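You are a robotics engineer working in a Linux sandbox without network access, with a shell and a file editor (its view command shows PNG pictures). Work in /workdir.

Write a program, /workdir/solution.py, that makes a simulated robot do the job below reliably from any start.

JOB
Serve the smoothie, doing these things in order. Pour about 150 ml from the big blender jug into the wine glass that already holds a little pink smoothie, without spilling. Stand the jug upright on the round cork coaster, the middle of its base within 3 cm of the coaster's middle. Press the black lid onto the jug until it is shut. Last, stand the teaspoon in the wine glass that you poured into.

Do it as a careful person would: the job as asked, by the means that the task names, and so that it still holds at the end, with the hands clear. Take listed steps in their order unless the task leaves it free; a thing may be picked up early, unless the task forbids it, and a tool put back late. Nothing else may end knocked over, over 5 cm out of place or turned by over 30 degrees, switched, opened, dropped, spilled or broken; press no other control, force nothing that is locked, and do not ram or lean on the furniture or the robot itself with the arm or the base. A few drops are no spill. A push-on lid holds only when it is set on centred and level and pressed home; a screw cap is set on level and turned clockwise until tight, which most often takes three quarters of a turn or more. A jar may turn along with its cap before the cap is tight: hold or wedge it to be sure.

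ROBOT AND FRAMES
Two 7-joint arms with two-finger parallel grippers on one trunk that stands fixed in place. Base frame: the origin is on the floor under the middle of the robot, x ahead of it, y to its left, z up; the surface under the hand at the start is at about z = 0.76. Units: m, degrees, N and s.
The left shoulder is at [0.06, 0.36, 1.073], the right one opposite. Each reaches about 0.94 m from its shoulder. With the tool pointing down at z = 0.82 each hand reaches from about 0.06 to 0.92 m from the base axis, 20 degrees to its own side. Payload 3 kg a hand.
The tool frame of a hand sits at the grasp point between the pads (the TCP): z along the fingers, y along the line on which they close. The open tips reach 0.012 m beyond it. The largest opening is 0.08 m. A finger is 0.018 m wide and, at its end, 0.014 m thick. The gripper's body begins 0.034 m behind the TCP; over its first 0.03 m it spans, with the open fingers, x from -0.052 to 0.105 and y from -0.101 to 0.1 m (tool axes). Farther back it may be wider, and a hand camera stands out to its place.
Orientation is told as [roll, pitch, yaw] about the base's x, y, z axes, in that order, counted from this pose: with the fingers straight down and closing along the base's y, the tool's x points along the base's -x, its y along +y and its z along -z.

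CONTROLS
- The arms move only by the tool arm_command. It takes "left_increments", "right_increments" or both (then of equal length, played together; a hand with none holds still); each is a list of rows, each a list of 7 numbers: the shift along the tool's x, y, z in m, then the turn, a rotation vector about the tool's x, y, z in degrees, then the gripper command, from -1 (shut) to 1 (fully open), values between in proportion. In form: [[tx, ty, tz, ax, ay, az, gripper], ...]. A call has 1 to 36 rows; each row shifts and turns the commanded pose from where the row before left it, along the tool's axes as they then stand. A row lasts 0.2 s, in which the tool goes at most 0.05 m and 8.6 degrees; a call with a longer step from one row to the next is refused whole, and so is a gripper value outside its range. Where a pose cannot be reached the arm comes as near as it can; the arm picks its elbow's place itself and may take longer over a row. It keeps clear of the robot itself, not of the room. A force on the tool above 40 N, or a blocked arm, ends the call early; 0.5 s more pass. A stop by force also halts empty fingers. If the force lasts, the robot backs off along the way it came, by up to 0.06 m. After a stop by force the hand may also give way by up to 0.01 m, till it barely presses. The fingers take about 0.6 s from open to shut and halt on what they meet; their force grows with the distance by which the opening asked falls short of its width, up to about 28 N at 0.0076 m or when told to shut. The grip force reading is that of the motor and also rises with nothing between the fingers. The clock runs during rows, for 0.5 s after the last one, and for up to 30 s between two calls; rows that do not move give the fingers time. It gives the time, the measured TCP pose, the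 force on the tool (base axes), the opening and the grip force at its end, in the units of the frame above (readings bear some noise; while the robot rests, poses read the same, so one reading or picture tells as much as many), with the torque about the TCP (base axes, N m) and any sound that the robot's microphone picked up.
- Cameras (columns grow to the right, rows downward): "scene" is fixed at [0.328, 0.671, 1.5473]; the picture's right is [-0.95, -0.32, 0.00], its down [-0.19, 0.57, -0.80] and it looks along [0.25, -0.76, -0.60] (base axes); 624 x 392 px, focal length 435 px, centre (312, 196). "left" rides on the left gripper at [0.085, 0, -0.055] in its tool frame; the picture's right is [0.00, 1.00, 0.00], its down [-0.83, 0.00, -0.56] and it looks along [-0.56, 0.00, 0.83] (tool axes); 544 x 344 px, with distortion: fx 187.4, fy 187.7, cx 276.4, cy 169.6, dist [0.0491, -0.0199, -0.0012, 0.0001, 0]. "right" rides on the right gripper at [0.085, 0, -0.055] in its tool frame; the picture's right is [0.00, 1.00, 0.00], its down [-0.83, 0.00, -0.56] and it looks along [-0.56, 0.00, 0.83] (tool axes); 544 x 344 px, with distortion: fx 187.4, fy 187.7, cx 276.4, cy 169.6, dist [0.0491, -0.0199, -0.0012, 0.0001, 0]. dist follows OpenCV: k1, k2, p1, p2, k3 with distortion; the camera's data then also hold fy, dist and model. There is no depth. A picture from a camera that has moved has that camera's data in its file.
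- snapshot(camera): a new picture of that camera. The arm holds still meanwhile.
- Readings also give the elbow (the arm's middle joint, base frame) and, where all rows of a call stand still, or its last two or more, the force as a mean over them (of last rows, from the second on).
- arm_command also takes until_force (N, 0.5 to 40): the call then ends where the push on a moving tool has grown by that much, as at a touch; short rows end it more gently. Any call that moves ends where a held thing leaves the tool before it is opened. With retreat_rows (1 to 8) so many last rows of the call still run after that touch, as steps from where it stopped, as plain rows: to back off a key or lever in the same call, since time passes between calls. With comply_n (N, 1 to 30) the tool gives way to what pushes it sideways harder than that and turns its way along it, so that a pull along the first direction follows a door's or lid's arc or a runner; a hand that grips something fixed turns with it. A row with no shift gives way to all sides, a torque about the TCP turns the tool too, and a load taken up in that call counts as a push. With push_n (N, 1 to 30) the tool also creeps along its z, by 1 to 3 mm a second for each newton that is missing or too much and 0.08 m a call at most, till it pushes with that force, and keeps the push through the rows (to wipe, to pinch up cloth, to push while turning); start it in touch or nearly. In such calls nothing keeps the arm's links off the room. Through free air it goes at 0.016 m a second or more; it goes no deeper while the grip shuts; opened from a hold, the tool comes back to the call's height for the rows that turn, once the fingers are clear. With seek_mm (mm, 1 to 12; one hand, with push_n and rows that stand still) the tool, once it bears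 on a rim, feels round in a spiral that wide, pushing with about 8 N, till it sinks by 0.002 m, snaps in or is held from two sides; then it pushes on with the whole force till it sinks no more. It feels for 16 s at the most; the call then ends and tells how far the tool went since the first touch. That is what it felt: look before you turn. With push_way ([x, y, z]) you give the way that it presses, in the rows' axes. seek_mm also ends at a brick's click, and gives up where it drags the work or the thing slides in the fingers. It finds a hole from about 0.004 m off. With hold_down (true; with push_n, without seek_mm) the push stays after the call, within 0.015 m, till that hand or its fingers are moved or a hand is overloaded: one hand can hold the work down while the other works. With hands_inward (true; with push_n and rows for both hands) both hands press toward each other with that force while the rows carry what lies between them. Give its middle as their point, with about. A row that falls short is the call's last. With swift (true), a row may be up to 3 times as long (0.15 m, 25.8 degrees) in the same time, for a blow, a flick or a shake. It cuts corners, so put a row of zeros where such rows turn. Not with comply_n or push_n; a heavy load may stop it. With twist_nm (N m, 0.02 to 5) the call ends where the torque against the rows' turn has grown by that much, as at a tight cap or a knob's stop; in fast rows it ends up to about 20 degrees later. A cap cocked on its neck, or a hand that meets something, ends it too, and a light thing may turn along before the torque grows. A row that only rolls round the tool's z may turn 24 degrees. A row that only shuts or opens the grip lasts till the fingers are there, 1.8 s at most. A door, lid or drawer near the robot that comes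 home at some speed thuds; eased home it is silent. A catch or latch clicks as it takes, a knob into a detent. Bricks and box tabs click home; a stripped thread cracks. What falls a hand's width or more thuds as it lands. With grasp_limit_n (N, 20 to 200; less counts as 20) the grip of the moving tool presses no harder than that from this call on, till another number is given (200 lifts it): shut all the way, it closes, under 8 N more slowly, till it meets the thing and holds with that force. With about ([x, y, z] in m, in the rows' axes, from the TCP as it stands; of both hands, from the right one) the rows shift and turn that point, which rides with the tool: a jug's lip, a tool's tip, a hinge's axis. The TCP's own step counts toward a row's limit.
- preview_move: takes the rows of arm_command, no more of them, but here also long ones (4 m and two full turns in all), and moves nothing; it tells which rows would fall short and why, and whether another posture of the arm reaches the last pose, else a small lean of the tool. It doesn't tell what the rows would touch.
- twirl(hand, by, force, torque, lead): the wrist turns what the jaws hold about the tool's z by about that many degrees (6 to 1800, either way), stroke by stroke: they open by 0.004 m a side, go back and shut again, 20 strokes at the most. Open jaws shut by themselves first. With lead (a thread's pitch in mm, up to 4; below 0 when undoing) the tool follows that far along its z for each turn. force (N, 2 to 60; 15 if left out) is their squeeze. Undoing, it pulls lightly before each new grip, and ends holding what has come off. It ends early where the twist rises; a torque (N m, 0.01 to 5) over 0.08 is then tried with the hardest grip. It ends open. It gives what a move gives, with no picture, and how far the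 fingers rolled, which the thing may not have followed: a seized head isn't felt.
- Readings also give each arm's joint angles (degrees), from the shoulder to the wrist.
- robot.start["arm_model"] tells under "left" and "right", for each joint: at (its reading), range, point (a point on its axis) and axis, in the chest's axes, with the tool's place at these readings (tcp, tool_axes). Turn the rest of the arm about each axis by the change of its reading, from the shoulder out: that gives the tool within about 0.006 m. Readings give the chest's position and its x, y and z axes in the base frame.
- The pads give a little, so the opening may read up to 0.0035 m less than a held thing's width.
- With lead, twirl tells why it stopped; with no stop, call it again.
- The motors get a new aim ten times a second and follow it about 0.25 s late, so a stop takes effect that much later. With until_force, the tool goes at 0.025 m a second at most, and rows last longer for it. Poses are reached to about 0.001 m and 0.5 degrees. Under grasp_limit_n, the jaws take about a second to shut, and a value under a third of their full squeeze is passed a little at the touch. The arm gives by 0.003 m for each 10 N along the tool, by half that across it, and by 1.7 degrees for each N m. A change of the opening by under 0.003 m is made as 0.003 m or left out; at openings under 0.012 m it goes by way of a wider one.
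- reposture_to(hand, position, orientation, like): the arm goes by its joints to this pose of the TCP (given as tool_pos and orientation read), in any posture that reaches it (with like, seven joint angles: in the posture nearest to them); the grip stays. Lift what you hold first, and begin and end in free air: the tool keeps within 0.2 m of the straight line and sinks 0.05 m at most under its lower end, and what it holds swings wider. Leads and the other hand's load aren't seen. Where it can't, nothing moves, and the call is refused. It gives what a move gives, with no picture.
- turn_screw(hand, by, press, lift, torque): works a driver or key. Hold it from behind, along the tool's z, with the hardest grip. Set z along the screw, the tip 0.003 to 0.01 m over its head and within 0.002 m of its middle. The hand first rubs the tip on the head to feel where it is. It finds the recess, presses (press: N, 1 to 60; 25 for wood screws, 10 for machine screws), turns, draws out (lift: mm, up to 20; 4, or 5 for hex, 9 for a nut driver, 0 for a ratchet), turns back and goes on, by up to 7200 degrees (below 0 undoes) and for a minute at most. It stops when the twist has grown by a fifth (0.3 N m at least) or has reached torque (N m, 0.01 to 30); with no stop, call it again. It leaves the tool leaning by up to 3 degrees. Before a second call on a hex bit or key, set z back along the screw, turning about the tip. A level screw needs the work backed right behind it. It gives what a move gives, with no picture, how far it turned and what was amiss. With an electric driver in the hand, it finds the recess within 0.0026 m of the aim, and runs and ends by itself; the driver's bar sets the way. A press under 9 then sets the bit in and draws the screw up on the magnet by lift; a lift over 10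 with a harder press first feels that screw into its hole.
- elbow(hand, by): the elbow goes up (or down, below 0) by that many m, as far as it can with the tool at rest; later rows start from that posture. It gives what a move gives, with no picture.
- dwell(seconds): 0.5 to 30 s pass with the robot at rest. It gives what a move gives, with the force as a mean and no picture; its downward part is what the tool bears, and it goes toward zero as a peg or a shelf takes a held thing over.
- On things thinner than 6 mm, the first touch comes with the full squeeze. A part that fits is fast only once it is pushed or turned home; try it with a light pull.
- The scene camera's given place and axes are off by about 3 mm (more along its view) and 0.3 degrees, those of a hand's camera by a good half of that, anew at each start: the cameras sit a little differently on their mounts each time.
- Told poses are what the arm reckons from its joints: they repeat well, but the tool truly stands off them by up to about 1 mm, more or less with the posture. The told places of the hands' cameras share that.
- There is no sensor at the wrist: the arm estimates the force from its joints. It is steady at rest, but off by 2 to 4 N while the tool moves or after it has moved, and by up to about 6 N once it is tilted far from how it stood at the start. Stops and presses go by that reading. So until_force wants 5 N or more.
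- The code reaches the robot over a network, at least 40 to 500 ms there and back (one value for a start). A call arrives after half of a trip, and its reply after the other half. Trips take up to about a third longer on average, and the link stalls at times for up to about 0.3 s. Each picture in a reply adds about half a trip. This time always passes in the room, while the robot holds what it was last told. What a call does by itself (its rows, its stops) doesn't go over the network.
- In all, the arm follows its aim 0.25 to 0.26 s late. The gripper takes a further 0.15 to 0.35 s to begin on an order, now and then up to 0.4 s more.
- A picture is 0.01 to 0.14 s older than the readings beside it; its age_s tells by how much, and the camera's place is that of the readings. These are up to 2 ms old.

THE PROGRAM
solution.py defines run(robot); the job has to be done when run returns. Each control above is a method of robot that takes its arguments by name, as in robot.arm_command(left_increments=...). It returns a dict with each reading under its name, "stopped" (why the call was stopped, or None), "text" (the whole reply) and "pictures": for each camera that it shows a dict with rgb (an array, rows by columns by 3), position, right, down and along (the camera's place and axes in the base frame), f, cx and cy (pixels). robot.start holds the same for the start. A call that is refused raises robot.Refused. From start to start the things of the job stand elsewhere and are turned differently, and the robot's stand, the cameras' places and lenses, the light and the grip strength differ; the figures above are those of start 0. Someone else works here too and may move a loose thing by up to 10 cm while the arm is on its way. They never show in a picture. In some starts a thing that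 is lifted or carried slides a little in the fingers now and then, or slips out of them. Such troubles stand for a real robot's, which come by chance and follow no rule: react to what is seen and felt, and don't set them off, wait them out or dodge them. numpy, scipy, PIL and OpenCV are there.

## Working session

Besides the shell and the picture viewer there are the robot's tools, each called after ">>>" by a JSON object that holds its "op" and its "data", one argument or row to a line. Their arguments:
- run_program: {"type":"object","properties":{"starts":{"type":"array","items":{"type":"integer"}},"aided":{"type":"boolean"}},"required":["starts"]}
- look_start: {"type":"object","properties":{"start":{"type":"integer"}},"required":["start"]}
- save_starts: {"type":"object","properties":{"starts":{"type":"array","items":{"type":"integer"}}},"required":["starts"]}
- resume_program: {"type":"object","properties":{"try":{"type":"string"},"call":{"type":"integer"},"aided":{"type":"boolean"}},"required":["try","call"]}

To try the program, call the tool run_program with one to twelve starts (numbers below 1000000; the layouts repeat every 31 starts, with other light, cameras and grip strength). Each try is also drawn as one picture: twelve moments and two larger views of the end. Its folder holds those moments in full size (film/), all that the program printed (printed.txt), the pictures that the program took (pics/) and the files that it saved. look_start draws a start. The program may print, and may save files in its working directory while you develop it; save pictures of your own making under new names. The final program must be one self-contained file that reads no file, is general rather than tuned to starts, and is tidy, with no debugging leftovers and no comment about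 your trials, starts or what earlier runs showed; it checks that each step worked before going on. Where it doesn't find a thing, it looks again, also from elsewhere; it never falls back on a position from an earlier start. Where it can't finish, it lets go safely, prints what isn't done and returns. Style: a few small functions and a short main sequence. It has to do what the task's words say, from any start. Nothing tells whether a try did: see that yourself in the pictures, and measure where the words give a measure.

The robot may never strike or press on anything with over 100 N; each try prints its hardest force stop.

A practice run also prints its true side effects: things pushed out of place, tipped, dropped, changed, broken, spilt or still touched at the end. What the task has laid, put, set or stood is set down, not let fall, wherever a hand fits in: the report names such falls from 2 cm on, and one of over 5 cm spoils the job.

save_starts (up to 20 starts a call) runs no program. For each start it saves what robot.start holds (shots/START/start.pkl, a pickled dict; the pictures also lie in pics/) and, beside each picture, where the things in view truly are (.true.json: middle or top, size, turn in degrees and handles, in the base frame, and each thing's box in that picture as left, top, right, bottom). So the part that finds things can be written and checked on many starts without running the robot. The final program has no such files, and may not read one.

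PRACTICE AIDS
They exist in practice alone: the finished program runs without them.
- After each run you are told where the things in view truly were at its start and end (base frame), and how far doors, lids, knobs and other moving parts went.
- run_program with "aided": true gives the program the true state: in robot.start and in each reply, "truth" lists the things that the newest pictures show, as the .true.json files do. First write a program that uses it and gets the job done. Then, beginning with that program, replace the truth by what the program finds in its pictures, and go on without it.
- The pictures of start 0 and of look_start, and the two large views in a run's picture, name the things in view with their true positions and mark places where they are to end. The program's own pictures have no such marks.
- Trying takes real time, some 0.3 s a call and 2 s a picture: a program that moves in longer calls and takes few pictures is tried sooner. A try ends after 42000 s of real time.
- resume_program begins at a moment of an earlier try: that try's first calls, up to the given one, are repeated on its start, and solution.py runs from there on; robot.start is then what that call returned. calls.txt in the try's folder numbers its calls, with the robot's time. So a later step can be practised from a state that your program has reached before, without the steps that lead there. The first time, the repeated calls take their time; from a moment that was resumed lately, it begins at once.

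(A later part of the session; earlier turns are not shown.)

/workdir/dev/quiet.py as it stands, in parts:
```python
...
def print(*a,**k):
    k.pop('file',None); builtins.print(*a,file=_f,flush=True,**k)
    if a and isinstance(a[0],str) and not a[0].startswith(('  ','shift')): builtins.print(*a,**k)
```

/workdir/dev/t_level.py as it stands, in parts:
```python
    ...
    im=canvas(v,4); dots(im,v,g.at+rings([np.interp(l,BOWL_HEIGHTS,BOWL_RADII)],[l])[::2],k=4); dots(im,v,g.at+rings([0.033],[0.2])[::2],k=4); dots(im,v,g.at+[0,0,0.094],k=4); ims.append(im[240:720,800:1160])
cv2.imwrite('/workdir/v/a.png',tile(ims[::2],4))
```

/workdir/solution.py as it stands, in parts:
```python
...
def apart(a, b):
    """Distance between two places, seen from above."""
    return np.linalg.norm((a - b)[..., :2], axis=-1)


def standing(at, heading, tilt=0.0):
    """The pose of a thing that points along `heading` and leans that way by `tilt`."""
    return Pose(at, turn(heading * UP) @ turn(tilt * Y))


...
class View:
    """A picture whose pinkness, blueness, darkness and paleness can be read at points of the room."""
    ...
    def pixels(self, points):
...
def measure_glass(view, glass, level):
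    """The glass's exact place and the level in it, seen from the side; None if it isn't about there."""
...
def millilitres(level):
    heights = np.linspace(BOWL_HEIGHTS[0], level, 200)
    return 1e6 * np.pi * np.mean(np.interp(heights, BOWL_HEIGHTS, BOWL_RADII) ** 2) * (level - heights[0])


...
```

>>> {"op": "run_program", "data": {
  "starts": [327,328,333,336],
  "aided": false
}}

```text
start 327: the program ran to its end; ended at 566 s after 245 calls; force stops 0; side effects: none; picture: runs/059_start327/film.png
truly, at the start (base frame, m): blender jug middle [0.62, -0.081, 0.873], turned 90.0 degrees; wine glass middle [0.871, 0.179, 0.86], turned -51.0 degrees; coaster middle [0.469, 0.038, 0.763], turned -20.0 degrees; teaspoon middle [0.545, -0.354, 0.767], turned 163.0 degrees; wine glass middle [0.725, -0.245, 0.86], turned -90.0 degrees; paper straw middle [0.823, 0.386, 0.868], turned -84.0 degrees; paper straw middle [0.795, 0.435, 0.868], turned 145.0 degrees; paper straw middle [0.802, 0.441, 0.868], turned 134.0 degrees; blender lid middle [0.528, 0.292, 0.782], turned -90.0 degrees; paper straw middle [0.835, 0.389, 0.868], turned -50.0 degrees; paper straw middle [0.842, 0.396, 0.868], turned -37.0 degrees
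truly, at the end (base frame, m): blender jug middle [0.448, 0.059, 0.879], turned -32.0 degrees; wine glass middle [0.871, 0.179, 0.86], turned -51.0 degrees; coaster middle [0.47, 0.038, 0.763], turned -20.0 degrees; teaspoon middle [0.857, 0.184, 0.923], turned -12.0 degrees
truly, parts that move: blender speed dial turns from 0 (shut) to 90 (open) degrees: 0 at the start, 0 to 0 on the way, 0 at the end; blender pulse button slides from 0 (shut) to 3 (open) mm: -0 at the start, -0 to -0 on the way, -0 at the end
The smoothie is served.

start 328: the program ran to its end; ended at 468 s after 234 calls; force stops 0; side effects: none; picture: runs/059_start328/film.png
truly, at the start (base frame, m): blender jug middle [0.599, -0.131, 0.873], turned 90.0 degrees; wine glass middle [0.796, 0.013, 0.86], turned 110.0 degrees; coaster middle [0.486, 0.053, 0.763], turned -153.0 degrees; teaspoon middle [0.462, -0.282, 0.767], turned -108.0 degrees; wine glass middle [0.725, -0.295, 0.86], turned -90.0 degrees; tall glass middle [0.72, -0.395, 0.835], turned -90.0 degrees
truly, at the end (base frame, m): blender jug middle [0.461, 0.068, 0.879], turned -31.0 degrees; wine glass middle [0.796, 0.013, 0.86], turned 110.0 degrees; coaster middle [0.487, 0.053, 0.763], turned -153.0 degrees; teaspoon middle [0.782, 0.02, 0.923], turned -23.0 degrees
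The smoothie is served.

start 333: the program ran to its end; ended at 481 s after 237 calls; force stops 0; side effects: none; picture: runs/059_start333/film.png
truly, at the start (base frame, m): blender jug middle [0.573, 0.073, 0.873], turned 90.0 degrees; wine glass middle [0.702, 0.242, 0.86], turned 71.0 degrees; coaster middle [0.409, 0.048, 0.763], turned 141.0 degrees; teaspoon middle [0.438, -0.254, 0.767], turned 46.0 degrees; wine glass middle [0.675, -0.195, 0.86], turned -90.0 degrees
truly, at the end (base frame, m): blender jug middle [0.383, 0.068, 0.879], turned -26.0 degrees; wine glass middle [0.702, 0.242, 0.86], turned 71.0 degrees; coaster middle [0.41, 0.048, 0.763], turned 142.0 degrees; teaspoon middle [0.69, 0.247, 0.923], turned -15.0 degrees
truly, parts that move: blender speed dial turns from 0 (shut) to 90 (open) degrees: 0 at the start, 0 to 0 on the way, 0 at the end
The smoothie is served.

start 336: the program ran to its end; ended at 569 s after 262 calls; force stops 0; side effects: none; picture: runs/059_start336/film.png
truly, at the start (base frame, m): blender jug middle [0.63, -0.091, 0.873], turned 90.0 degrees; wine glass middle [0.702, 0.256, 0.86], turned -108.0 degrees; coaster middle [0.621, 0.113, 0.763], turned -19.0 degrees; teaspoon middle [0.479, -0.135, 0.767], turned 49.0 degrees; wine glass middle [0.725, -0.245, 0.86], turned -90.0 degrees; paper straw middle [0.822, 0.386, 0.868], turned -84.0 degrees; paper straw middle [0.795, 0.435, 0.868], turned 145.0 degrees; paper straw middle [0.802, 0.441, 0.868], turned 134.0 degrees; paper straw middle [0.835, 0.39, 0.868], turned -50.0 degrees; paper straw middle [0.842, 0.396, 0.868], turned -37.0 degrees; paper straw middle [0.847, 0.404, 0.868], turned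 -26.0 degrees; paper straw middle [0.85, 0.412, 0.868], turned -14.0 degrees; tall glass middle [0.72, -0.345, 0.835], turned -90.0 degrees; paper straw middle [0.848, 0.426, 0.868], turned 15.0 degrees; paper straw middle [0.842, 0.437, 0.868], turned 48.0 degrees; blender lid middle [0.528, 0.292, 0.782], turned -90.0 degrees
truly, at the end (base frame, m): blender jug middle [0.593, 0.135, 0.879], turned -32.0 degrees; wine glass middle [0.702, 0.256, 0.86], turned -108.0 degrees; coaster middle [0.622, 0.113, 0.763], turned -19.0 degrees; teaspoon middle [0.687, 0.259, 0.923], turned -13.0 degrees
Trouble: the left hand was stopped in row 4 (left hand): the held thing left the tool; the commanded pose is now the measured one.
The smoothie is served.
```

```bash
cd /workdir; ls runs/059_start336 runs/059_start336/film; ls runs/059_start336/pics | wc -l; ls dev; tail -5 runs/059_start336/calls.txt | cut -c1-300
```

```text
runs/059_start336:
calls.txt
film
film.png
pics
printed.txt
solution.py

runs/059_start336/film:
00_0s.png
01_25s.png
02_57s.png
03_87s.png
04_123s.png
05_158s.png
06_189s.png
07_238s.png
08_304s.png
09_378s.png
10_467s.png
11_569s.png
164
aid.py
aid_all.py
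aid_jug.py
base.py
cam.py
dry.py
e1.py
e10.py
e11.py
e12.py
e13.py
e2.py
e3.py
e4.py
e5.py
e6.py
e7.py
e8.py
e9.py
ed.py
ex.py
g0.py
g1.py
g10.py
g2.py
g3.py
g4.py
g5.py
g6.py
g7.py
g8.py
g9.py
g9_0.pkl
g9_1.pkl
gc.pkl
gdata.pkl
gdata.py
gk.pkl
gr.npy
j1.py
j2.py
j3.py
j4.py
j5.py
j6.py
j7.py
jugdata.py
kin.py
l1.py
lab.py
layouts.py
log.py
m1.py
mont.py
moved.py
offsets.json
p1.py
p10.py
p11.py
p12.py
p13.py
p14.py
p15.py
p16.py
p17.py
p18.py
p19.py
p2.py
p20.py
p21.py
p3.py
p4.py
p5.py
p6.py
p7.py
p8.py
p9.py
peek.py
plan0.py
plan1.py
plot.py
pour1.py
quiet.py
s1.py
s2.py
s3.py
s4.py
show.sh
src_old
t_all.py
t_cal.py
t_cal2.py
t_col.py
t_follow.py
t_jug.py
t_level.py
t_plan.py
t_round.py
t_wood.py
tab.py
tab2.py
v1.py
v2.py
v3.py
v4.py
v5.py
v6.py
v7.py
v8.py
v9.py
x1.py
x10.py
x11.py
x12.py
x13.py
x14.py
x2.py
x20.py
x21.py
x22.py
x23.py
x24.py
x25.py
x3.py
x4.py
x5.py
x6.py
x7.py
x8.py
x9.py
258 562.5 s snapshot
259 564.1 s arm_command
260 567.8 s reposture_to
261 568.0 s snapshot
262 568.7 s snapshot
```

View /workdir/runs/059_start336/film.png

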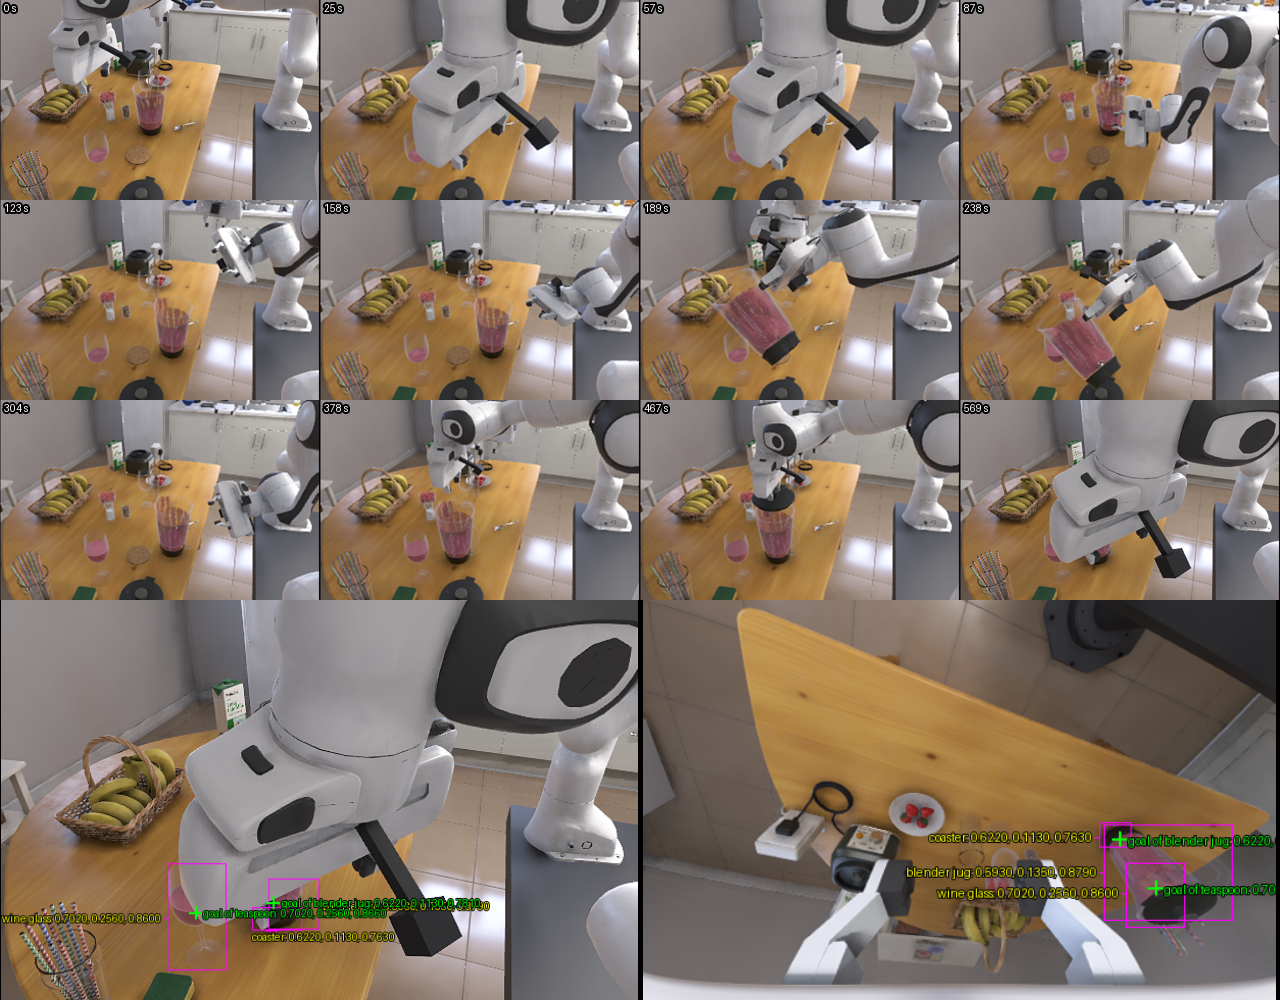

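```bash
cd /workdir; ls runs/059_start336/pics | tr '\n' ' '; echo; sed -n 190,262p runs/059_start336/calls.txt | tr '\n' ';'; echo; cat dev/v1.py; cat runs/059_start336/pics/$(ls runs/059_start336/pics | tail -2 | head -1) | head -c 900
```

```text
000_left.json 000_left.png 000_right.json 000_right.png 000_scene.json 000_scene.png 001_right.json 001_right.png 003_right.json 003_right.png 006_left.json 006_left.png 008_left.json 008_left.png 011_left.json 011_left.png 017_right.json 017_right.png 030_right.json 030_right.png 032_right.json 032_right.png 044_left.json 044_left.png 045_right.json 045_right.png 052_left.json 052_left.png 053_right.json 053_right.png 056_left.json 056_left.png 057_right.json 057_right.png 059_left.json 059_left.png 060_right.json 060_right.png 063_left.json 063_left.png 064_right.json 064_right.png 065_left.json 065_left.png 066_right.json 066_right.png 080_right.json 080_right.png 090_left.json 090_left.png 091_right.json 091_right.png 101_left.json 101_left.png 102_right.json 102_right.png 108_right.json 108_right.png 109_left.json 109_left.png 110_right.json 110_right.png 112_left.json 112_left.png 113_right.json 113_right.png 116_left.json 116_left.png 117_right.json 117_right.png 119_left.json 119_left.png 120_right.json 120_right.png 123_left.json 123_left.png 124_right.json 124_right.png 126_left.json 126_left.png 127_right.json 127_right.png 130_left.json 130_left.png 131_right.json 131_right.png 135_left.json 135_left.png 136_right.json 136_right.png 141_left.json 141_left.png 142_right.json 142_right.png 144_left.json 144_left.png 145_right.json 145_right.png 161_right.json 161_right.png 170_left.json 170_left.png 171_right.json 171_right.png 179_left.json 179_left.png 180_right.json 180_right.png 182_left.json 182_left.png 183_right.json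 183_right.png 185_left.json 185_left.png 186_right.json 186_right.png 188_left.json 188_left.png 189_right.json 189_right.png 191_left.json 191_left.png 192_right.json 192_right.png 196_right.json 196_right.png 202_right.json 202_right.png 203_right.json 203_right.png 209_left.json 209_left.png 211_right.json 211_right.png 215_left.json 215_left.png 220_left.json 220_left.png 236_left.json 236_left.png 237_right.json 237_right.png 241_left.json 241_left.png 246_left.json 246_left.png 254_right.json 254_right.png 255_left.json 255_left.png 267_right.json 267_right.png 273_right.json 273_right.png 292_left.json 292_left.png 296_left.json 296_left.png 300_left.json 300_left.png 303_left.json 303_left.png 304_right.json 304_right.png 
190 411.0 s reposture_to;191 413.0 s arm_command;192 414.5 s arm_command;193 416.2 s arm_command;194 418.2 s reposture_to;195 420.7 s reposture_to;196 422.6 s arm_command;197 425.0 s reposture_to;198 426.4 s arm_command;199 426.6 s snapshot;200 426.9 s snapshot;201 428.7 s arm_command;202 431.1 s reposture_to;203 432.4 s arm_command;204 432.6 s snapshot;205 435.1 s reposture_to;206 443.0 s arm_command;207 448.3 s arm_command;208 448.5 s snapshot;209 449.8 s arm_command;210 453.9 s arm_command;211 456.0 s arm_command;212 458.7 s arm_command;213 461.3 s reposture_to;214 467.4 s arm_command;215 467.6 s snapshot;216 468.1 s snapshot;217 469.3 s arm_command;218 471.3 s arm_command;219 475.1 s arm_command;220 477.2 s arm_command;221 478.9 s arm_command;222 480.0 s arm_command;223 481.3 s arm_command;224 484.5 s reposture_to;225 485.6 s arm_command;226 487.4 s reposture_to;227 488.5 s arm_command;228 488.7 s snapshot;229 494.0 s reposture_to;230 501.9 s arm_command;231 507.8 s arm_command;232 508.8 s arm_command;233 509.0 s snapshot;234 510.8 s arm_command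;235 515.4 s arm_command;236 516.9 s arm_command;237 519.8 s arm_command;238 524.1 s reposture_to;239 525.2 s arm_command;240 526.5 s arm_command;241 530.6 s reposture_to;242 532.1 s arm_command;243 533.7 s arm_command;244 535.5 s arm_command;245 537.0 s arm_command;246 538.8 s arm_command;247 542.0 s reposture_to;248 549.2 s reposture_to;249 550.5 s arm_command;250 551.6 s arm_command;251 551.8 s snapshot;252 556.0 s arm_command;253 557.8 s arm_command;254 558.0 s snapshot;255 559.4 s arm_command;256 560.9 s arm_command;257 562.3 s arm_command;258 562.5 s snapshot;259 564.1 s arm_command;260 567.8 s reposture_to;261 568.0 s snapshot;262 568.7 s snapshot;
from lab import *
run=sys.argv[1]; pats=sys.argv[2].split(','); ims=[]
for e in load_run(run):
    if any((p==str(e['n'])) if p.isdigit() else (p in e['where']) for p in pats): ims.append(label(cv2.imread(e['file']),'%d %s %s'%(e['n'],e['cam'],e['where'][-40:])))
grid(ims[-int(sys.argv[4]) if len(sys.argv)>4 else 0:],int(sys.argv[3]) if len(sys.argv)>3 else 3)
{"position": [0.3202, -0.5099, 1.2757], "right": [-0.3416, 0.9398, 0.0047], "down": [0.7776, 0.2798, 0.5631], "along": [0.5278, 0.1961, -0.8264], "f": 187.4, "cx": 276.4, "cy": 169.6, "fy": 187.7, "dist": [0.0491, -0.0199, -0.0012, 0.0001, 0], "model": "radial", "age_s": 0.049}
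```

```bash
cd /workdir; cat > dev/check.py <<'EOF'
"""check.py RUN:gx,gy:jx,jy ... -> v/a.png, a row per run: glass before, after, lid, end."""
import sys, glob, json, importlib.util, numpy as np, cv2
spec = importlib.util.spec_from_file_location('s', '/workdir/solution.py'); s = importlib.util.module_from_spec(spec); spec.loader.exec_module(s)
def load(run):
    out = []
    for f in sorted(glob.glob(f'/workdir/runs/{run}/pics/*.png')):
        p = json.load(open(f[:-4] + '.json')); p['rgb'] = cv2.imread(f)[..., ::-1].copy()
        out.append((f.split('/')[-1][:-4], p))
    return out
def crop(name, p, at, size, text=''):
    v = s.View(p); c = v.pixels(at[None])[0]; r = int(size * p['f'] / ((at - v.eye) @ v.axes[:, 2]))
    im = cv2.getRectSubPix(p['rgb'], (2 * r, 2 * r), (float(c[0]), float(c[1])))
    im = cv2.resize(im, (250, 250), interpolation=cv2.INTER_CUBIC)[..., ::-1].copy()
    cv2.putText(im, name + ' ' + text, (3, 14), 0, 0.45, (0, 255, 255), 1)
    return im
rows = []
for arg in sys.argv[1:]:
    run, g, j = arg.split(':'); g = np.r_[eval(g), 0.76]; j = np.r_[eval(j), 0.766]
    pics = load(run)
    near = [(n, p) for n, p in pics if 'right' in n and s.apart(np.array(p['position']), g) < 0.3 and p['along'][2] > -0.62]
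    lv, level = [], 0.118
    for n, p in near:
        m = s.measure_glass(s.View(p), s.standing(g, 0), level)
        if m: level = m[1]; lv.append((n, p, level))
    ml = [round(s.millilitres(l)) for _, _, l in lv]
    print(run, ml, 'poured', ml[-1] - ml[min(2, len(ml) - 1)])
    first, last = lv[min(2, len(lv) - 1)], lv[-1]
    lefts = [(n, p) for n, p in pics if 'left' in n]; rights = [(n, p) for n, p in pics if 'right' in n]
    rows.append(np.hstack([crop(first[0], first[1], g + 0.14 * s.UP, 0.09, run[-3:]), crop(last[0], last[1], g + 0.14 * s.UP, 0.09),
                           crop(*lefts[-2], g + 0.17 * s.UP, 0.09), crop(*lefts[-1], (g + j) / 2 + 0.14 * s.UP, 0.1 + s.apart(g, j) / 2),
                           crop(*rights[-1], j + 0.13 * s.UP, 0.16)]))
cv2.imwrite('/workdir/v/a.png', np.vstack(rows))
EOF
OMP_NUM_THREADS=1 python3 dev/check.py 059_start327:0.871,0.179:0.47,0.038 059_start328:0.796,0.013:0.487,0.053 059_start333:0.702,0.242:0.41,0.048 059_start336:0.702,0.256:0.622,0.113
python3 - <<'EOF'
import numpy as np
for n,(x,y,t),(cx,cy) in [(327,(0.448,0.059,-32),(0.47,0.038)),(328,(0.461,0.068,-31),(0.487,0.053)),(333,(0.383,0.068,-26),(0.41,0.048)),(336,(0.593,0.135,-32),(0.622,0.113))]:
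    a=np.radians(t); print(n, round(1000*np.hypot(x+0.028*np.cos(a)-cx, y+0.028*np.sin(a)-cy)),'mm')
EOF
```

```text
327 6 mm
328 2 mm
333 8 mm
336 9 mmTraceback (most recent call last):
  File "/workdir/dev/check.py", line 26, in <module>
    print(run, ml, 'poured', ml[-1] - ml[min(2, len(ml) - 1)])
                             ~~^^^^
IndexError: list index out of range
```

View /workdir/v/a.png

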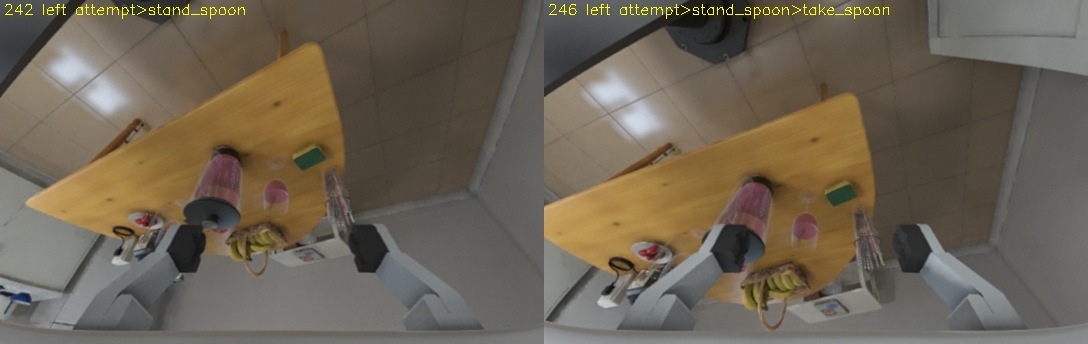

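```bash
cd /workdir; python3 - <<'EOF'
import json,glob
for f in sorted(glob.glob('runs/059_start327/pics/*right.json')):
    p=json.load(open(f)); print(f[-14:],p['position'],p['along'])
EOF
```

```text
000_right.json [0.549, -0.2884, 1.3132] [0.5619, 0.0002, -0.8272]
001_right.json [0.549, -0.2882, 1.3132] [0.562, 0.0002, -0.8271]
003_right.json [0.3199, -0.5089, 1.276] [0.5313, 0.1908, -0.8253]
017_right.json [0.6245, -0.2332, 1.116] [-0.0117, 0.5616, -0.8273]
030_right.json [0.5192, 0.1075, 1.1165] [0.3126, -0.4692, -0.826]
033_right.json [0.515, 0.1073, 1.1162] [0.3307, -0.455, -0.8269]
043_right.json [0.3569, -0.5634, 1.2574] [0.3272, 0.6429, -0.6926]
052_right.json [0.3842, -0.4184, 1.2223] [0.2843, 0.7013, -0.6537]
056_right.json [0.3842, -0.4184, 1.2223] [0.2843, 0.7013, -0.6537]
060_right.json [0.3842, -0.4184, 1.2223] [0.2843, 0.7013, -0.6537]
064_right.json [0.3842, -0.4184, 1.2223] [0.2843, 0.7012, -0.6538]
066_right.json [0.3842, -0.4184, 1.2223] [0.2843, 0.7012, -0.6538]
078_right.json [0.4404, 0.214, 1.1161] [0.488, -0.2811, -0.8263]
088_right.json [0.3696, -0.5692, 1.2568] [0.2307, 0.684, -0.6921]
099_right.json [0.37, -0.5692, 1.2567] [0.2305, 0.684, -0.6922]
105_right.json [0.8034, -0.1468, 1.0614] [0.2021, 0.9744, -0.099]
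107_right.json [0.8033, -0.1467, 1.0615] [0.2021, 0.9744, -0.099]
110_right.json [0.8033, -0.1467, 1.0616] [0.2021, 0.9744, -0.099]
114_right.json [0.8035, -0.1466, 1.0612] [0.202, 0.9744, -0.099]
117_right.json [0.8036, -0.1466, 1.0612] [0.2021, 0.9744, -0.099]
121_right.json [0.8035, -0.1466, 1.0612] [0.2021, 0.9744, -0.099]
124_right.json [0.8035, -0.1466, 1.0612] [0.2021, 0.9744, -0.099]
128_right.json [0.8035, -0.1466, 1.0613] [0.2021, 0.9744, -0.099]
131_right.json [0.8035, -0.1466, 1.0613] [0.202, 0.9744, -0.099]
134_right.json [0.8035, -0.1466, 1.0612] [0.2021, 0.9744, -0.099]
140_right.json [0.3712, -0.5694, 1.2578] [0.2265, 0.6836, -0.6938]
146_right.json [0.3796, -0.5722, 1.257] [0.1531, 0.7053, -0.6922]
149_right.json [0.3796, -0.5722, 1.257] [0.1531, 0.7053, -0.6922]
164_right.json [0.3926, 0.0436, 1.1162] [0.2639, -0.4949, -0.8279]
173_right.json [0.3792, -0.5714, 1.2566] [0.1596, 0.7054, -0.6906]
181_right.json [0.4077, -0.4249, 1.2215] [0.0982, 0.7506, -0.6534]
185_right.json [0.4077, -0.4249, 1.2215] [0.0982, 0.7506, -0.6534]
188_right.json [0.4077, -0.4248, 1.2216] [0.0981, 0.7505, -0.6535]
192_right.json [0.4077, -0.4248, 1.2215] [0.0982, 0.7505, -0.6535]
194_right.json [0.4077, -0.4248, 1.2216] [0.0982, 0.7505, -0.6535]
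200_right.json [0.4075, -0.4248, 1.2216] [0.0983, 0.7506, -0.6534]
206_right.json [0.3148, 0.1426, 1.1236] [0.472, -0.3026, -0.8281]
207_right.json [0.3148, 0.1426, 1.1237] [0.4721, -0.3025, -0.8281]
215_right.json [0.4143, -0.2941, 1.1545] [0.154, 0.8449, -0.5123]
232_right.json [0.4143, -0.2941, 1.1545] [0.154, 0.8449, -0.5123]
245_right.json [0.3204, -0.5089, 1.2759] [0.5258, 0.1937, -0.8282]
251_right.json [0.471, -0.3222, 0.9298] [0.5188, -0.201, -0.8309]
286_right.json [0.3206, -0.5091, 1.2753] [0.5298, 0.1968, -0.825]
```

```bash
cd /workdir; sed -i "s/ and s.apart(np.array(p\['position'\]), g) < 0.3 and p\['along'\]\[2\] > -0.62\]/ and p['along'][2] > -0.2]/" dev/check.py
OMP_NUM_THREADS=1 python3 dev/check.py 059_start327:0.871,0.179:0.47,0.038 059_start328:0.796,0.013:0.487,0.053 059_start333:0.702,0.242:0.41,0.048 059_start336:0.702,0.256:0.622,0.113
```

```text
059_start327 [48, 48, 48, 48, 62, 109, 163, 176, 187, 199] poured 151
059_start328 [45, 45, 45, 46, 94, 178, 189] poured 144
059_start333 [49, 49, 50, 50, 65, 128, 164, 185, 195] poured 145
059_start336 [53, 53, 53, 56, 72, 135, 180, 198] poured 145
```

View /workdir/v/a.png

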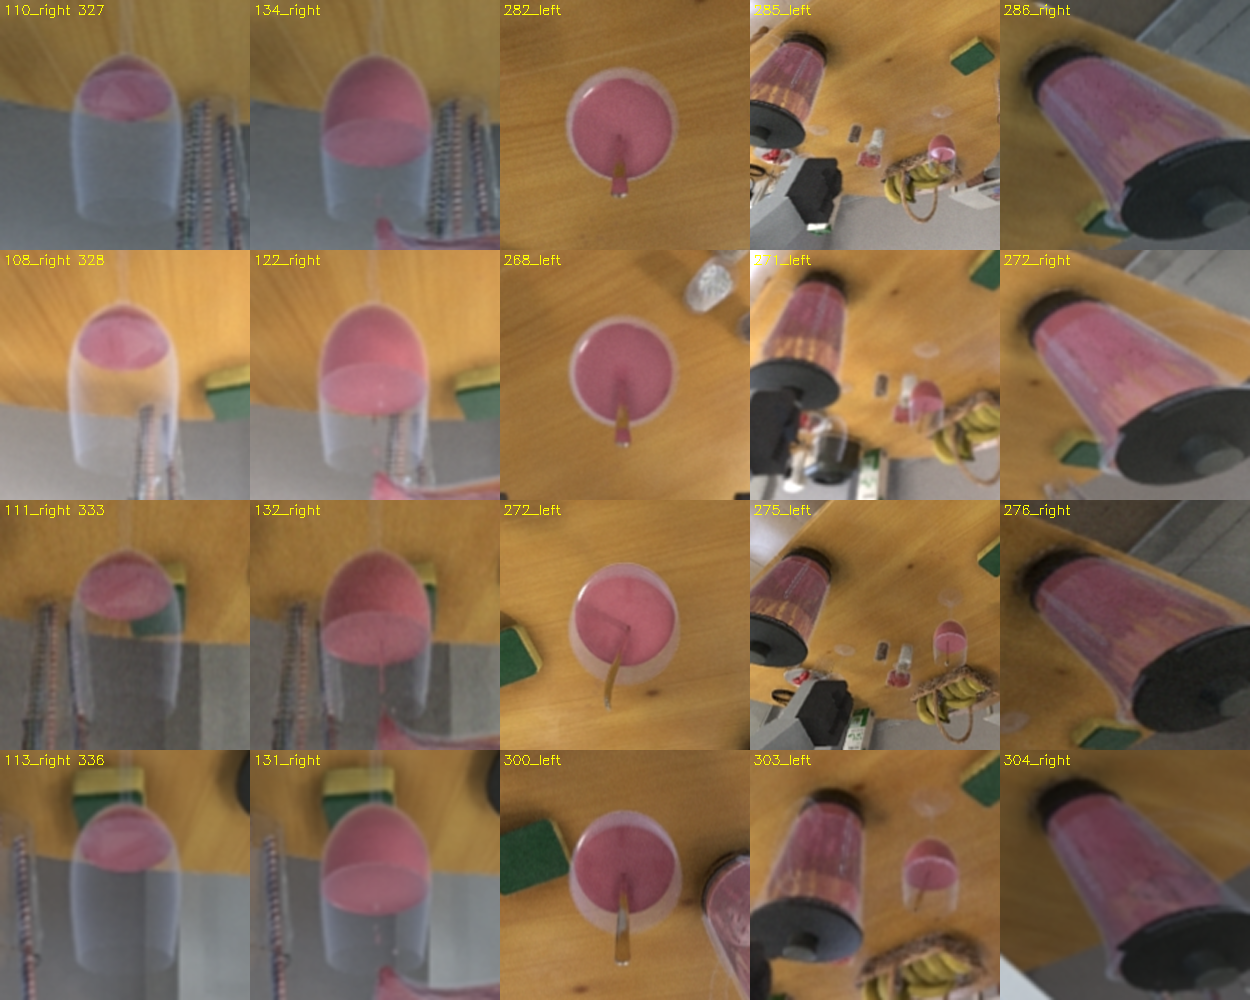

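```bash
cd /workdir; sed -n 178,206p runs/059_start336/calls.txt | tr '\n' ';'; python3 - <<'EOF'
import cv2, numpy as np
ims=[cv2.imread(f'runs/059_start336/pics/{n}.png') for n in ('215_left','220_left','241_left','246_left')]
cv2.imwrite('v/a.png', np.vstack([np.hstack(ims[:2]),np.hstack(ims[2:])]))
EOF
```

```text
178 382.4 s reposture_to;179 383.7 s arm_command;180 383.9 s snapshot;181 386.4 s reposture_to;182 394.3 s arm_command;183 399.4 s arm_command;184 399.6 s snapshot;185 400.8 s arm_command;186 404.9 s arm_command;187 406.7 s arm_command;188 408.2 s arm_command;189 409.3 s arm_command;190 411.0 s reposture_to;191 413.0 s arm_command;192 414.5 s arm_command;193 416.2 s arm_command;194 418.2 s reposture_to;195 420.7 s reposture_to;196 422.6 s arm_command;197 425.0 s reposture_to;198 426.4 s arm_command;199 426.6 s snapshot;200 426.9 s snapshot;201 428.7 s arm_command;202 431.1 s reposture_to;203 432.4 s arm_command;204 432.6 s snapshot;205 435.1 s reposture_to;206 443.0 s arm_command;
```

View /workdir/v/a.png

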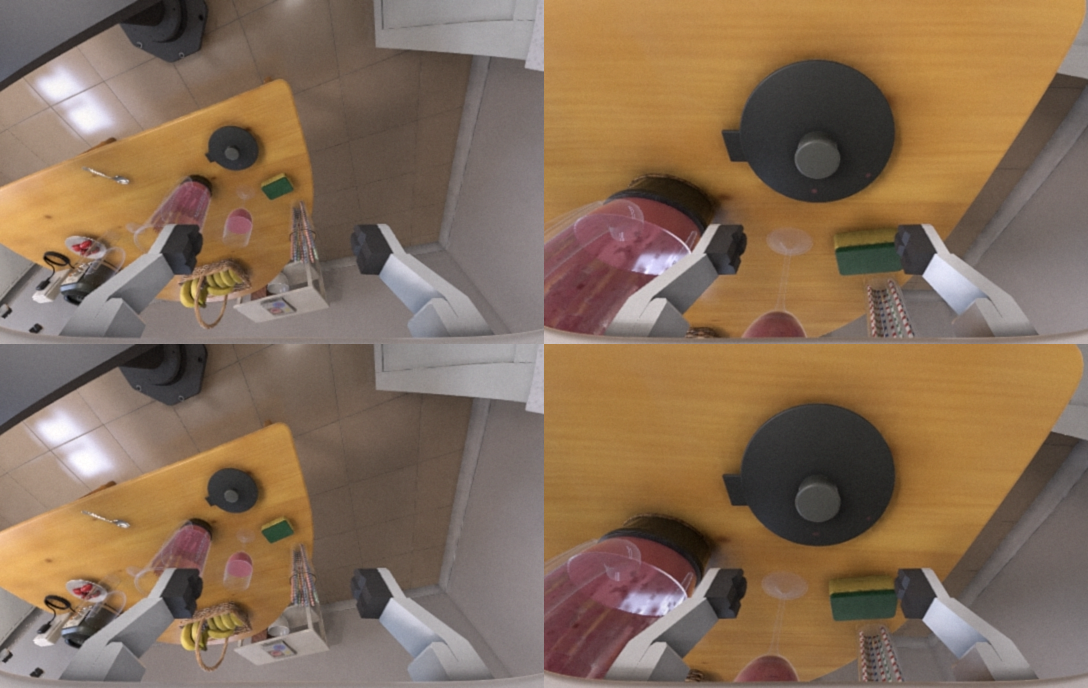

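>>> {"op": "run_program", "data": {
  "starts": [312,320,321,324],
  "aided": false
}}

```text
start 312: the program ran to its end; ended at 604 s after 316 calls; force stops 0; side effects: teaspoon on the floor; picture: runs/060_start312/film.png
truly, at the start (base frame, m): blender jug middle [0.646, -0.046, 0.873], turned 90.0 degrees; wine glass middle [0.937, -0.017, 0.86], turned -133.0 degrees; coaster middle [0.464, -0.001, 0.763], turned 15.0 degrees; teaspoon middle [0.498, -0.152, 0.767], turned 109.0 degrees; wine glass middle [0.725, -0.245, 0.86], turned -90.0 degrees
truly, at the end (base frame, m): blender jug middle [0.45, 0.016, 0.879], turned -36.0 degrees; wine glass middle [0.937, -0.017, 0.86], turned -133.0 degrees; coaster middle [0.47, -0.006, 0.763], turned 15.0 degrees; teaspoon middle [0.245, -0.052, 0.038], turned -58.0 degrees
Trouble: the spoon was not found.
Trouble: the spoon was not found.
Trouble: the spoon was not found.
Trouble: the spoon was not found.
Not done: standing the spoon in the glass.

start 320: the program ran to its end; ended at 496 s after 235 calls; force stops 0; side effects: none; picture: runs/060_start320/film.png
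truly, at the start (base frame, m): blender jug middle [0.55, -0.238, 0.873], turned 90.0 degrees; wine glass middle [0.779, -0.006, 0.86], turned -31.0 degrees; coaster middle [0.493, 0.086, 0.763], turned -75.0 degrees; teaspoon middle [0.598, -0.429, 0.767], turned -83.0 degrees; wine glass middle [0.725, -0.295, 0.86], turned -90.0 degrees
truly, at the end (base frame, m): blender jug middle [0.466, 0.102, 0.879], turned -27.0 degrees; wine glass middle [0.779, -0.006, 0.86], turned -31.0 degrees; coaster middle [0.493, 0.086, 0.763], turned -75.0 degrees; teaspoon middle [0.768, -0.001, 0.922], turned -24.0 degrees
truly, parts that move: blender speed dial turns from 0 (shut) to 90 (open) degrees: 0 at the start, 0 to 0 on the way, 0 at the end; blender pulse button slides from 0 (shut) to 3 (open) mm: -0 at the start, -0 to -0 on the way, -0 at the end
The smoothie is served.

start 321: the program ran to its end; ended at 577 s after 281 calls; force stops 0; side effects: none; picture: runs/060_start321/film.png
truly, at the start (base frame, m): blender jug middle [0.636, 0.045, 0.873], turned 90.0 degrees; wine glass middle [0.858, 0.114, 0.86], turned 79.0 degrees; coaster middle [0.456, 0.09, 0.763], turned -115.0 degrees; teaspoon middle [0.488, -0.084, 0.767], turned 111.0 degrees; blender lid middle [0.528, 0.342, 0.782], turned -90.0 degrees; wine glass middle [0.725, -0.195, 0.86], turned -90.0 degrees; paper straw middle [0.795, 0.485, 0.868], turned 145.0 degrees
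truly, at the end (base frame, m): blender jug middle [0.43, 0.106, 0.879], turned -21.0 degrees; wine glass middle [0.858, 0.114, 0.86], turned 79.0 degrees; coaster middle [0.456, 0.09, 0.763], turned -115.0 degrees; teaspoon middle [0.738, 0.348, 0.767], turned -120.0 degrees
truly, parts that move: blender speed dial turns from 0 (shut) to 90 (open) degrees: 0 at the start, 0 to 0 on the way, 0 at the end
Trouble: the spoon lies on the table.
Trouble: the right hand can't reach where it should.
Trouble: the right hand can't reach where it should.
Trouble: the right hand can't reach where it should.
Not done: standing the spoon in the glass.

start 324: the program ran to its end; ended at 473 s after 234 calls; force stops 0; side effects: none; picture: runs/060_start324/film.png
truly, at the start (base frame, m): blender jug middle [0.655, -0.09, 0.873], turned 90.0 degrees; wine glass middle [0.815, 0.081, 0.86], turned 171.0 degrees; coaster middle [0.66, 0.113, 0.763], turned 42.0 degrees; teaspoon middle [0.55, -0.455, 0.767], turned -126.0 degrees; paper straw middle [0.795, 0.435, 0.868], turned 145.0 degrees; paper straw middle [0.823, 0.386, 0.868], turned -84.0 degrees; paper straw middle [0.802, 0.441, 0.868], turned 134.0 degrees; paper straw middle [0.835, 0.389, 0.868], turned -50.0 degrees; blender lid middle [0.528, 0.292, 0.782], turned -90.0 degrees; paper straw middle [0.842, 0.396, 0.868], turned -37.0 degrees; paper straw middle [0.847, 0.403, 0.868], turned -26.0 degrees
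truly, at the end (base frame, m): blender jug middle [0.637, 0.133, 0.879], turned -38.0 degrees; wine glass middle [0.815, 0.081, 0.86], turned 171.0 degrees; coaster middle [0.661, 0.113, 0.763], turned 42.0 degrees; teaspoon middle [0.802, 0.088, 0.923], turned -17.0 degrees
truly, parts that move: blender speed dial turns from 0 (shut) to 90 (open) degrees: 0 at the start, 0 to 0 on the way, 0 at the end; blender pulse button slides from 0 (shut) to 3 (open) mm: -0 at the start, -0 to -0 on the way, -0 at the end
The smoothie is served.
```

```bash
cd /workdir; for r in 060_start312 060_start321; do echo == $r; ls runs/$r/pics/*.png | xargs -n1 basename | tail -62 | tr '\n' ' '; echo; ls runs/$r/film | tr '\n' ' '; echo; done; sed -n 195,262p runs/060_start312/calls.txt | tr '\n' ';'; echo; echo; sed -n 195,282p runs/060_start321/calls.txt | tr '\n' ';'
```

```text
== 060_start312
173_left.png 174_right.png 176_left.png 177_right.png 180_left.png 181_right.png 186_left.png 187_right.png 190_left.png 191_right.png 194_left.png 195_right.png 209_right.png 219_left.png 220_right.png 227_left.png 228_right.png 230_left.png 231_right.png 234_left.png 235_right.png 237_left.png 238_right.png 239_left.png 240_right.png 249_right.png 255_right.png 256_right.png 263_left.png 264_right.png 268_left.png 272_left.png 280_right.png 281_left.png 294_right.png 300_right.png 308_right.png 311_right.png 314_right.png 316_right.png 318_right.png 321_right.png 322_left.png 323_right.png 325_right.png 327_right.png 329_right.png 331_right.png 334_right.png 335_left.png 336_right.png 338_right.png 341_right.png 343_right.png 345_right.png 348_right.png 349_left.png 350_right.png 352_right.png 354_right.png 356_right.png 358_right.png 
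00_0s.png 01_25s.png 02_58s.png 03_88s.png 04_119s.png 05_158s.png 06_198s.png 07_249s.png 08_316s.png 09_398s.png 10_493s.png 11_604s.png 
== 060_start321
080_right.png 089_left.png 090_right.png 098_left.png 099_right.png 105_right.png 106_left.png 107_right.png 109_left.png 110_right.png 112_left.png 113_right.png 116_left.png 117_right.png 119_left.png 120_right.png 123_left.png 124_right.png 126_left.png 127_right.png 133_left.png 134_right.png 138_left.png 139_right.png 142_left.png 143_right.png 158_right.png 167_left.png 168_right.png 175_left.png 176_right.png 179_left.png 180_right.png 182_left.png 183_right.png 185_left.png 186_right.png 189_left.png 190_right.png 192_left.png 193_right.png 194_left.png 195_right.png 199_right.png 205_right.png 206_right.png 213_left.png 214_right.png 218_left.png 223_left.png 231_right.png 232_left.png 244_right.png 250_right.png 276_left.png 279_left.png 283_left.png 287_left.png 288_right.png 291_right.png 302_right.png 314_right.png 
00_0s.png 01_29s.png 02_58s.png 03_87s.png 04_113s.png 05_151s.png 06_196s.png 07_248s.png 08_313s.png 09_391s.png 10_488s.png 11_577s.png 
195 391.3 s snapshot;196 391.5 s snapshot;197 397.5 s arm_command;198 397.6 s snapshot;199 397.8 s snapshot;200 401.2 s arm_command;201 401.3 s snapshot;202 401.5 s snapshot;203 403.5 s snapshot;204 403.7 s snapshot;205 406.3 s arm_command;206 407.7 s arm_command;207 408.5 s arm_command;208 409.3 s arm_command;209 410.1 s arm_command;210 412.6 s arm_command;211 414.7 s arm_command;212 415.5 s arm_command;213 415.6 s snapshot;214 418.1 s arm_command;215 421.3 s reposture_to;216 426.3 s reposture_to;217 431.5 s arm_command;218 431.6 s snapshot;219 432.6 s snapshot;220 434.7 s arm_command;221 439.9 s reposture_to;222 440.9 s arm_command;223 443.6 s reposture_to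;224 445.2 s arm_command;225 445.3 s snapshot;226 445.4 s snapshot;227 446.9 s arm_command;228 449.6 s reposture_to;229 450.8 s arm_command;230 450.9 s snapshot;231 453.2 s reposture_to;232 461.0 s arm_command;233 466.2 s arm_command;234 466.3 s snapshot;235 467.3 s arm_command;236 471.3 s arm_command;237 473.2 s arm_command;238 475.8 s arm_command;239 477.8 s reposture_to;240 483.2 s arm_command;241 483.3 s snapshot;242 483.7 s snapshot;243 484.6 s arm_command;244 486.6 s arm_command;245 490.2 s arm_command;246 492.8 s arm_command;247 494.2 s arm_command;248 495.0 s arm_command;249 496.2 s arm_command;250 498.9 s reposture_to;251 499.9 s arm_command;252 501.9 s reposture_to;253 503.1 s arm_command;254 503.2 s snapshot;255 506.7 s reposture_to;256 514.5 s arm_command;257 520.3 s arm_command;258 521.1 s arm_command;259 521.2 s snapshot;260 523.0 s arm_command;261 527.2 s arm_command;262 528.6 s arm_command;

195 414.7 s snapshot;196 415.8 s arm_command;197 417.8 s arm_command;198 421.4 s arm_command;199 424.0 s arm_command;200 425.5 s arm_command;201 426.3 s arm_command;202 427.6 s arm_command;203 430.0 s reposture_to;204 431.1 s arm_command;205 432.8 s reposture_to;206 434.1 s arm_command;207 434.2 s snapshot;208 438.0 s reposture_to;209 445.8 s arm_command;210 451.6 s arm_command;211 452.5 s arm_command;212 452.6 s snapshot;213 454.6 s arm_command;214 458.8 s arm_command;215 460.4 s arm_command;216 463.3 s arm_command;217 464.1 s arm_command;218 468.6 s reposture_to;219 469.7 s arm_command;220 471.2 s arm_command;221 474.7 s reposture_to;222 476.2 s arm_command;223 477.4 s arm_command;224 478.9 s arm_command;225 480.3 s arm_command;226 482.7 s arm_command;227 484.3 s arm_command;228 487.4 s reposture_to;229 492.2 s arm_command;230 493.7 s reposture_to;231 499.1 s arm_command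;232 499.9 s arm_command;233 501.0 s arm_command;234 501.1 s snapshot;235 505.1 s arm_command;236 507.0 s arm_command;237 507.2 s snapshot;238 508.5 s arm_command;239 509.9 s arm_command;240 511.2 s arm_command;241 511.3 s snapshot;242 512.8 s arm_command;243 516.5 s reposture_to;244 516.7 s snapshot;245 517.2 s snapshot;246 519.1 s arm_command;247 520.5 s arm_command;248 520.6 s snapshot;249 523.9 s reposture_to;250 528.7 s arm_command;251 529.8 s arm_command;252 530.8 s arm_command;253 531.6 s arm_command;254 532.5 s arm_command;255 533.3 s arm_command;256 534.9 s arm_command;257 537.9 s reposture_to;258 538.7 s arm_command;259 538.8 s snapshot;260 542.8 s reposture_to;261 547.6 s arm_command;262 548.7 s arm_command;263 549.7 s arm_command;264 551.3 s arm_command;265 552.3 s arm_command;266 553.1 s arm_command;267 554.6 s arm_command;268 558.2 s reposture_to;269 559.0 s arm_command;270 559.1 s snapshot;271 562.4 s reposture_to;272 567.6 s arm_command;273 568.6 s arm_command;274 569.7 s arm_command;275 570.5 s arm_command;276 571.4 s arm_command;277 572.2 s arm_command;278 573.7 s arm_command;279 576.5 s reposture_to;
```

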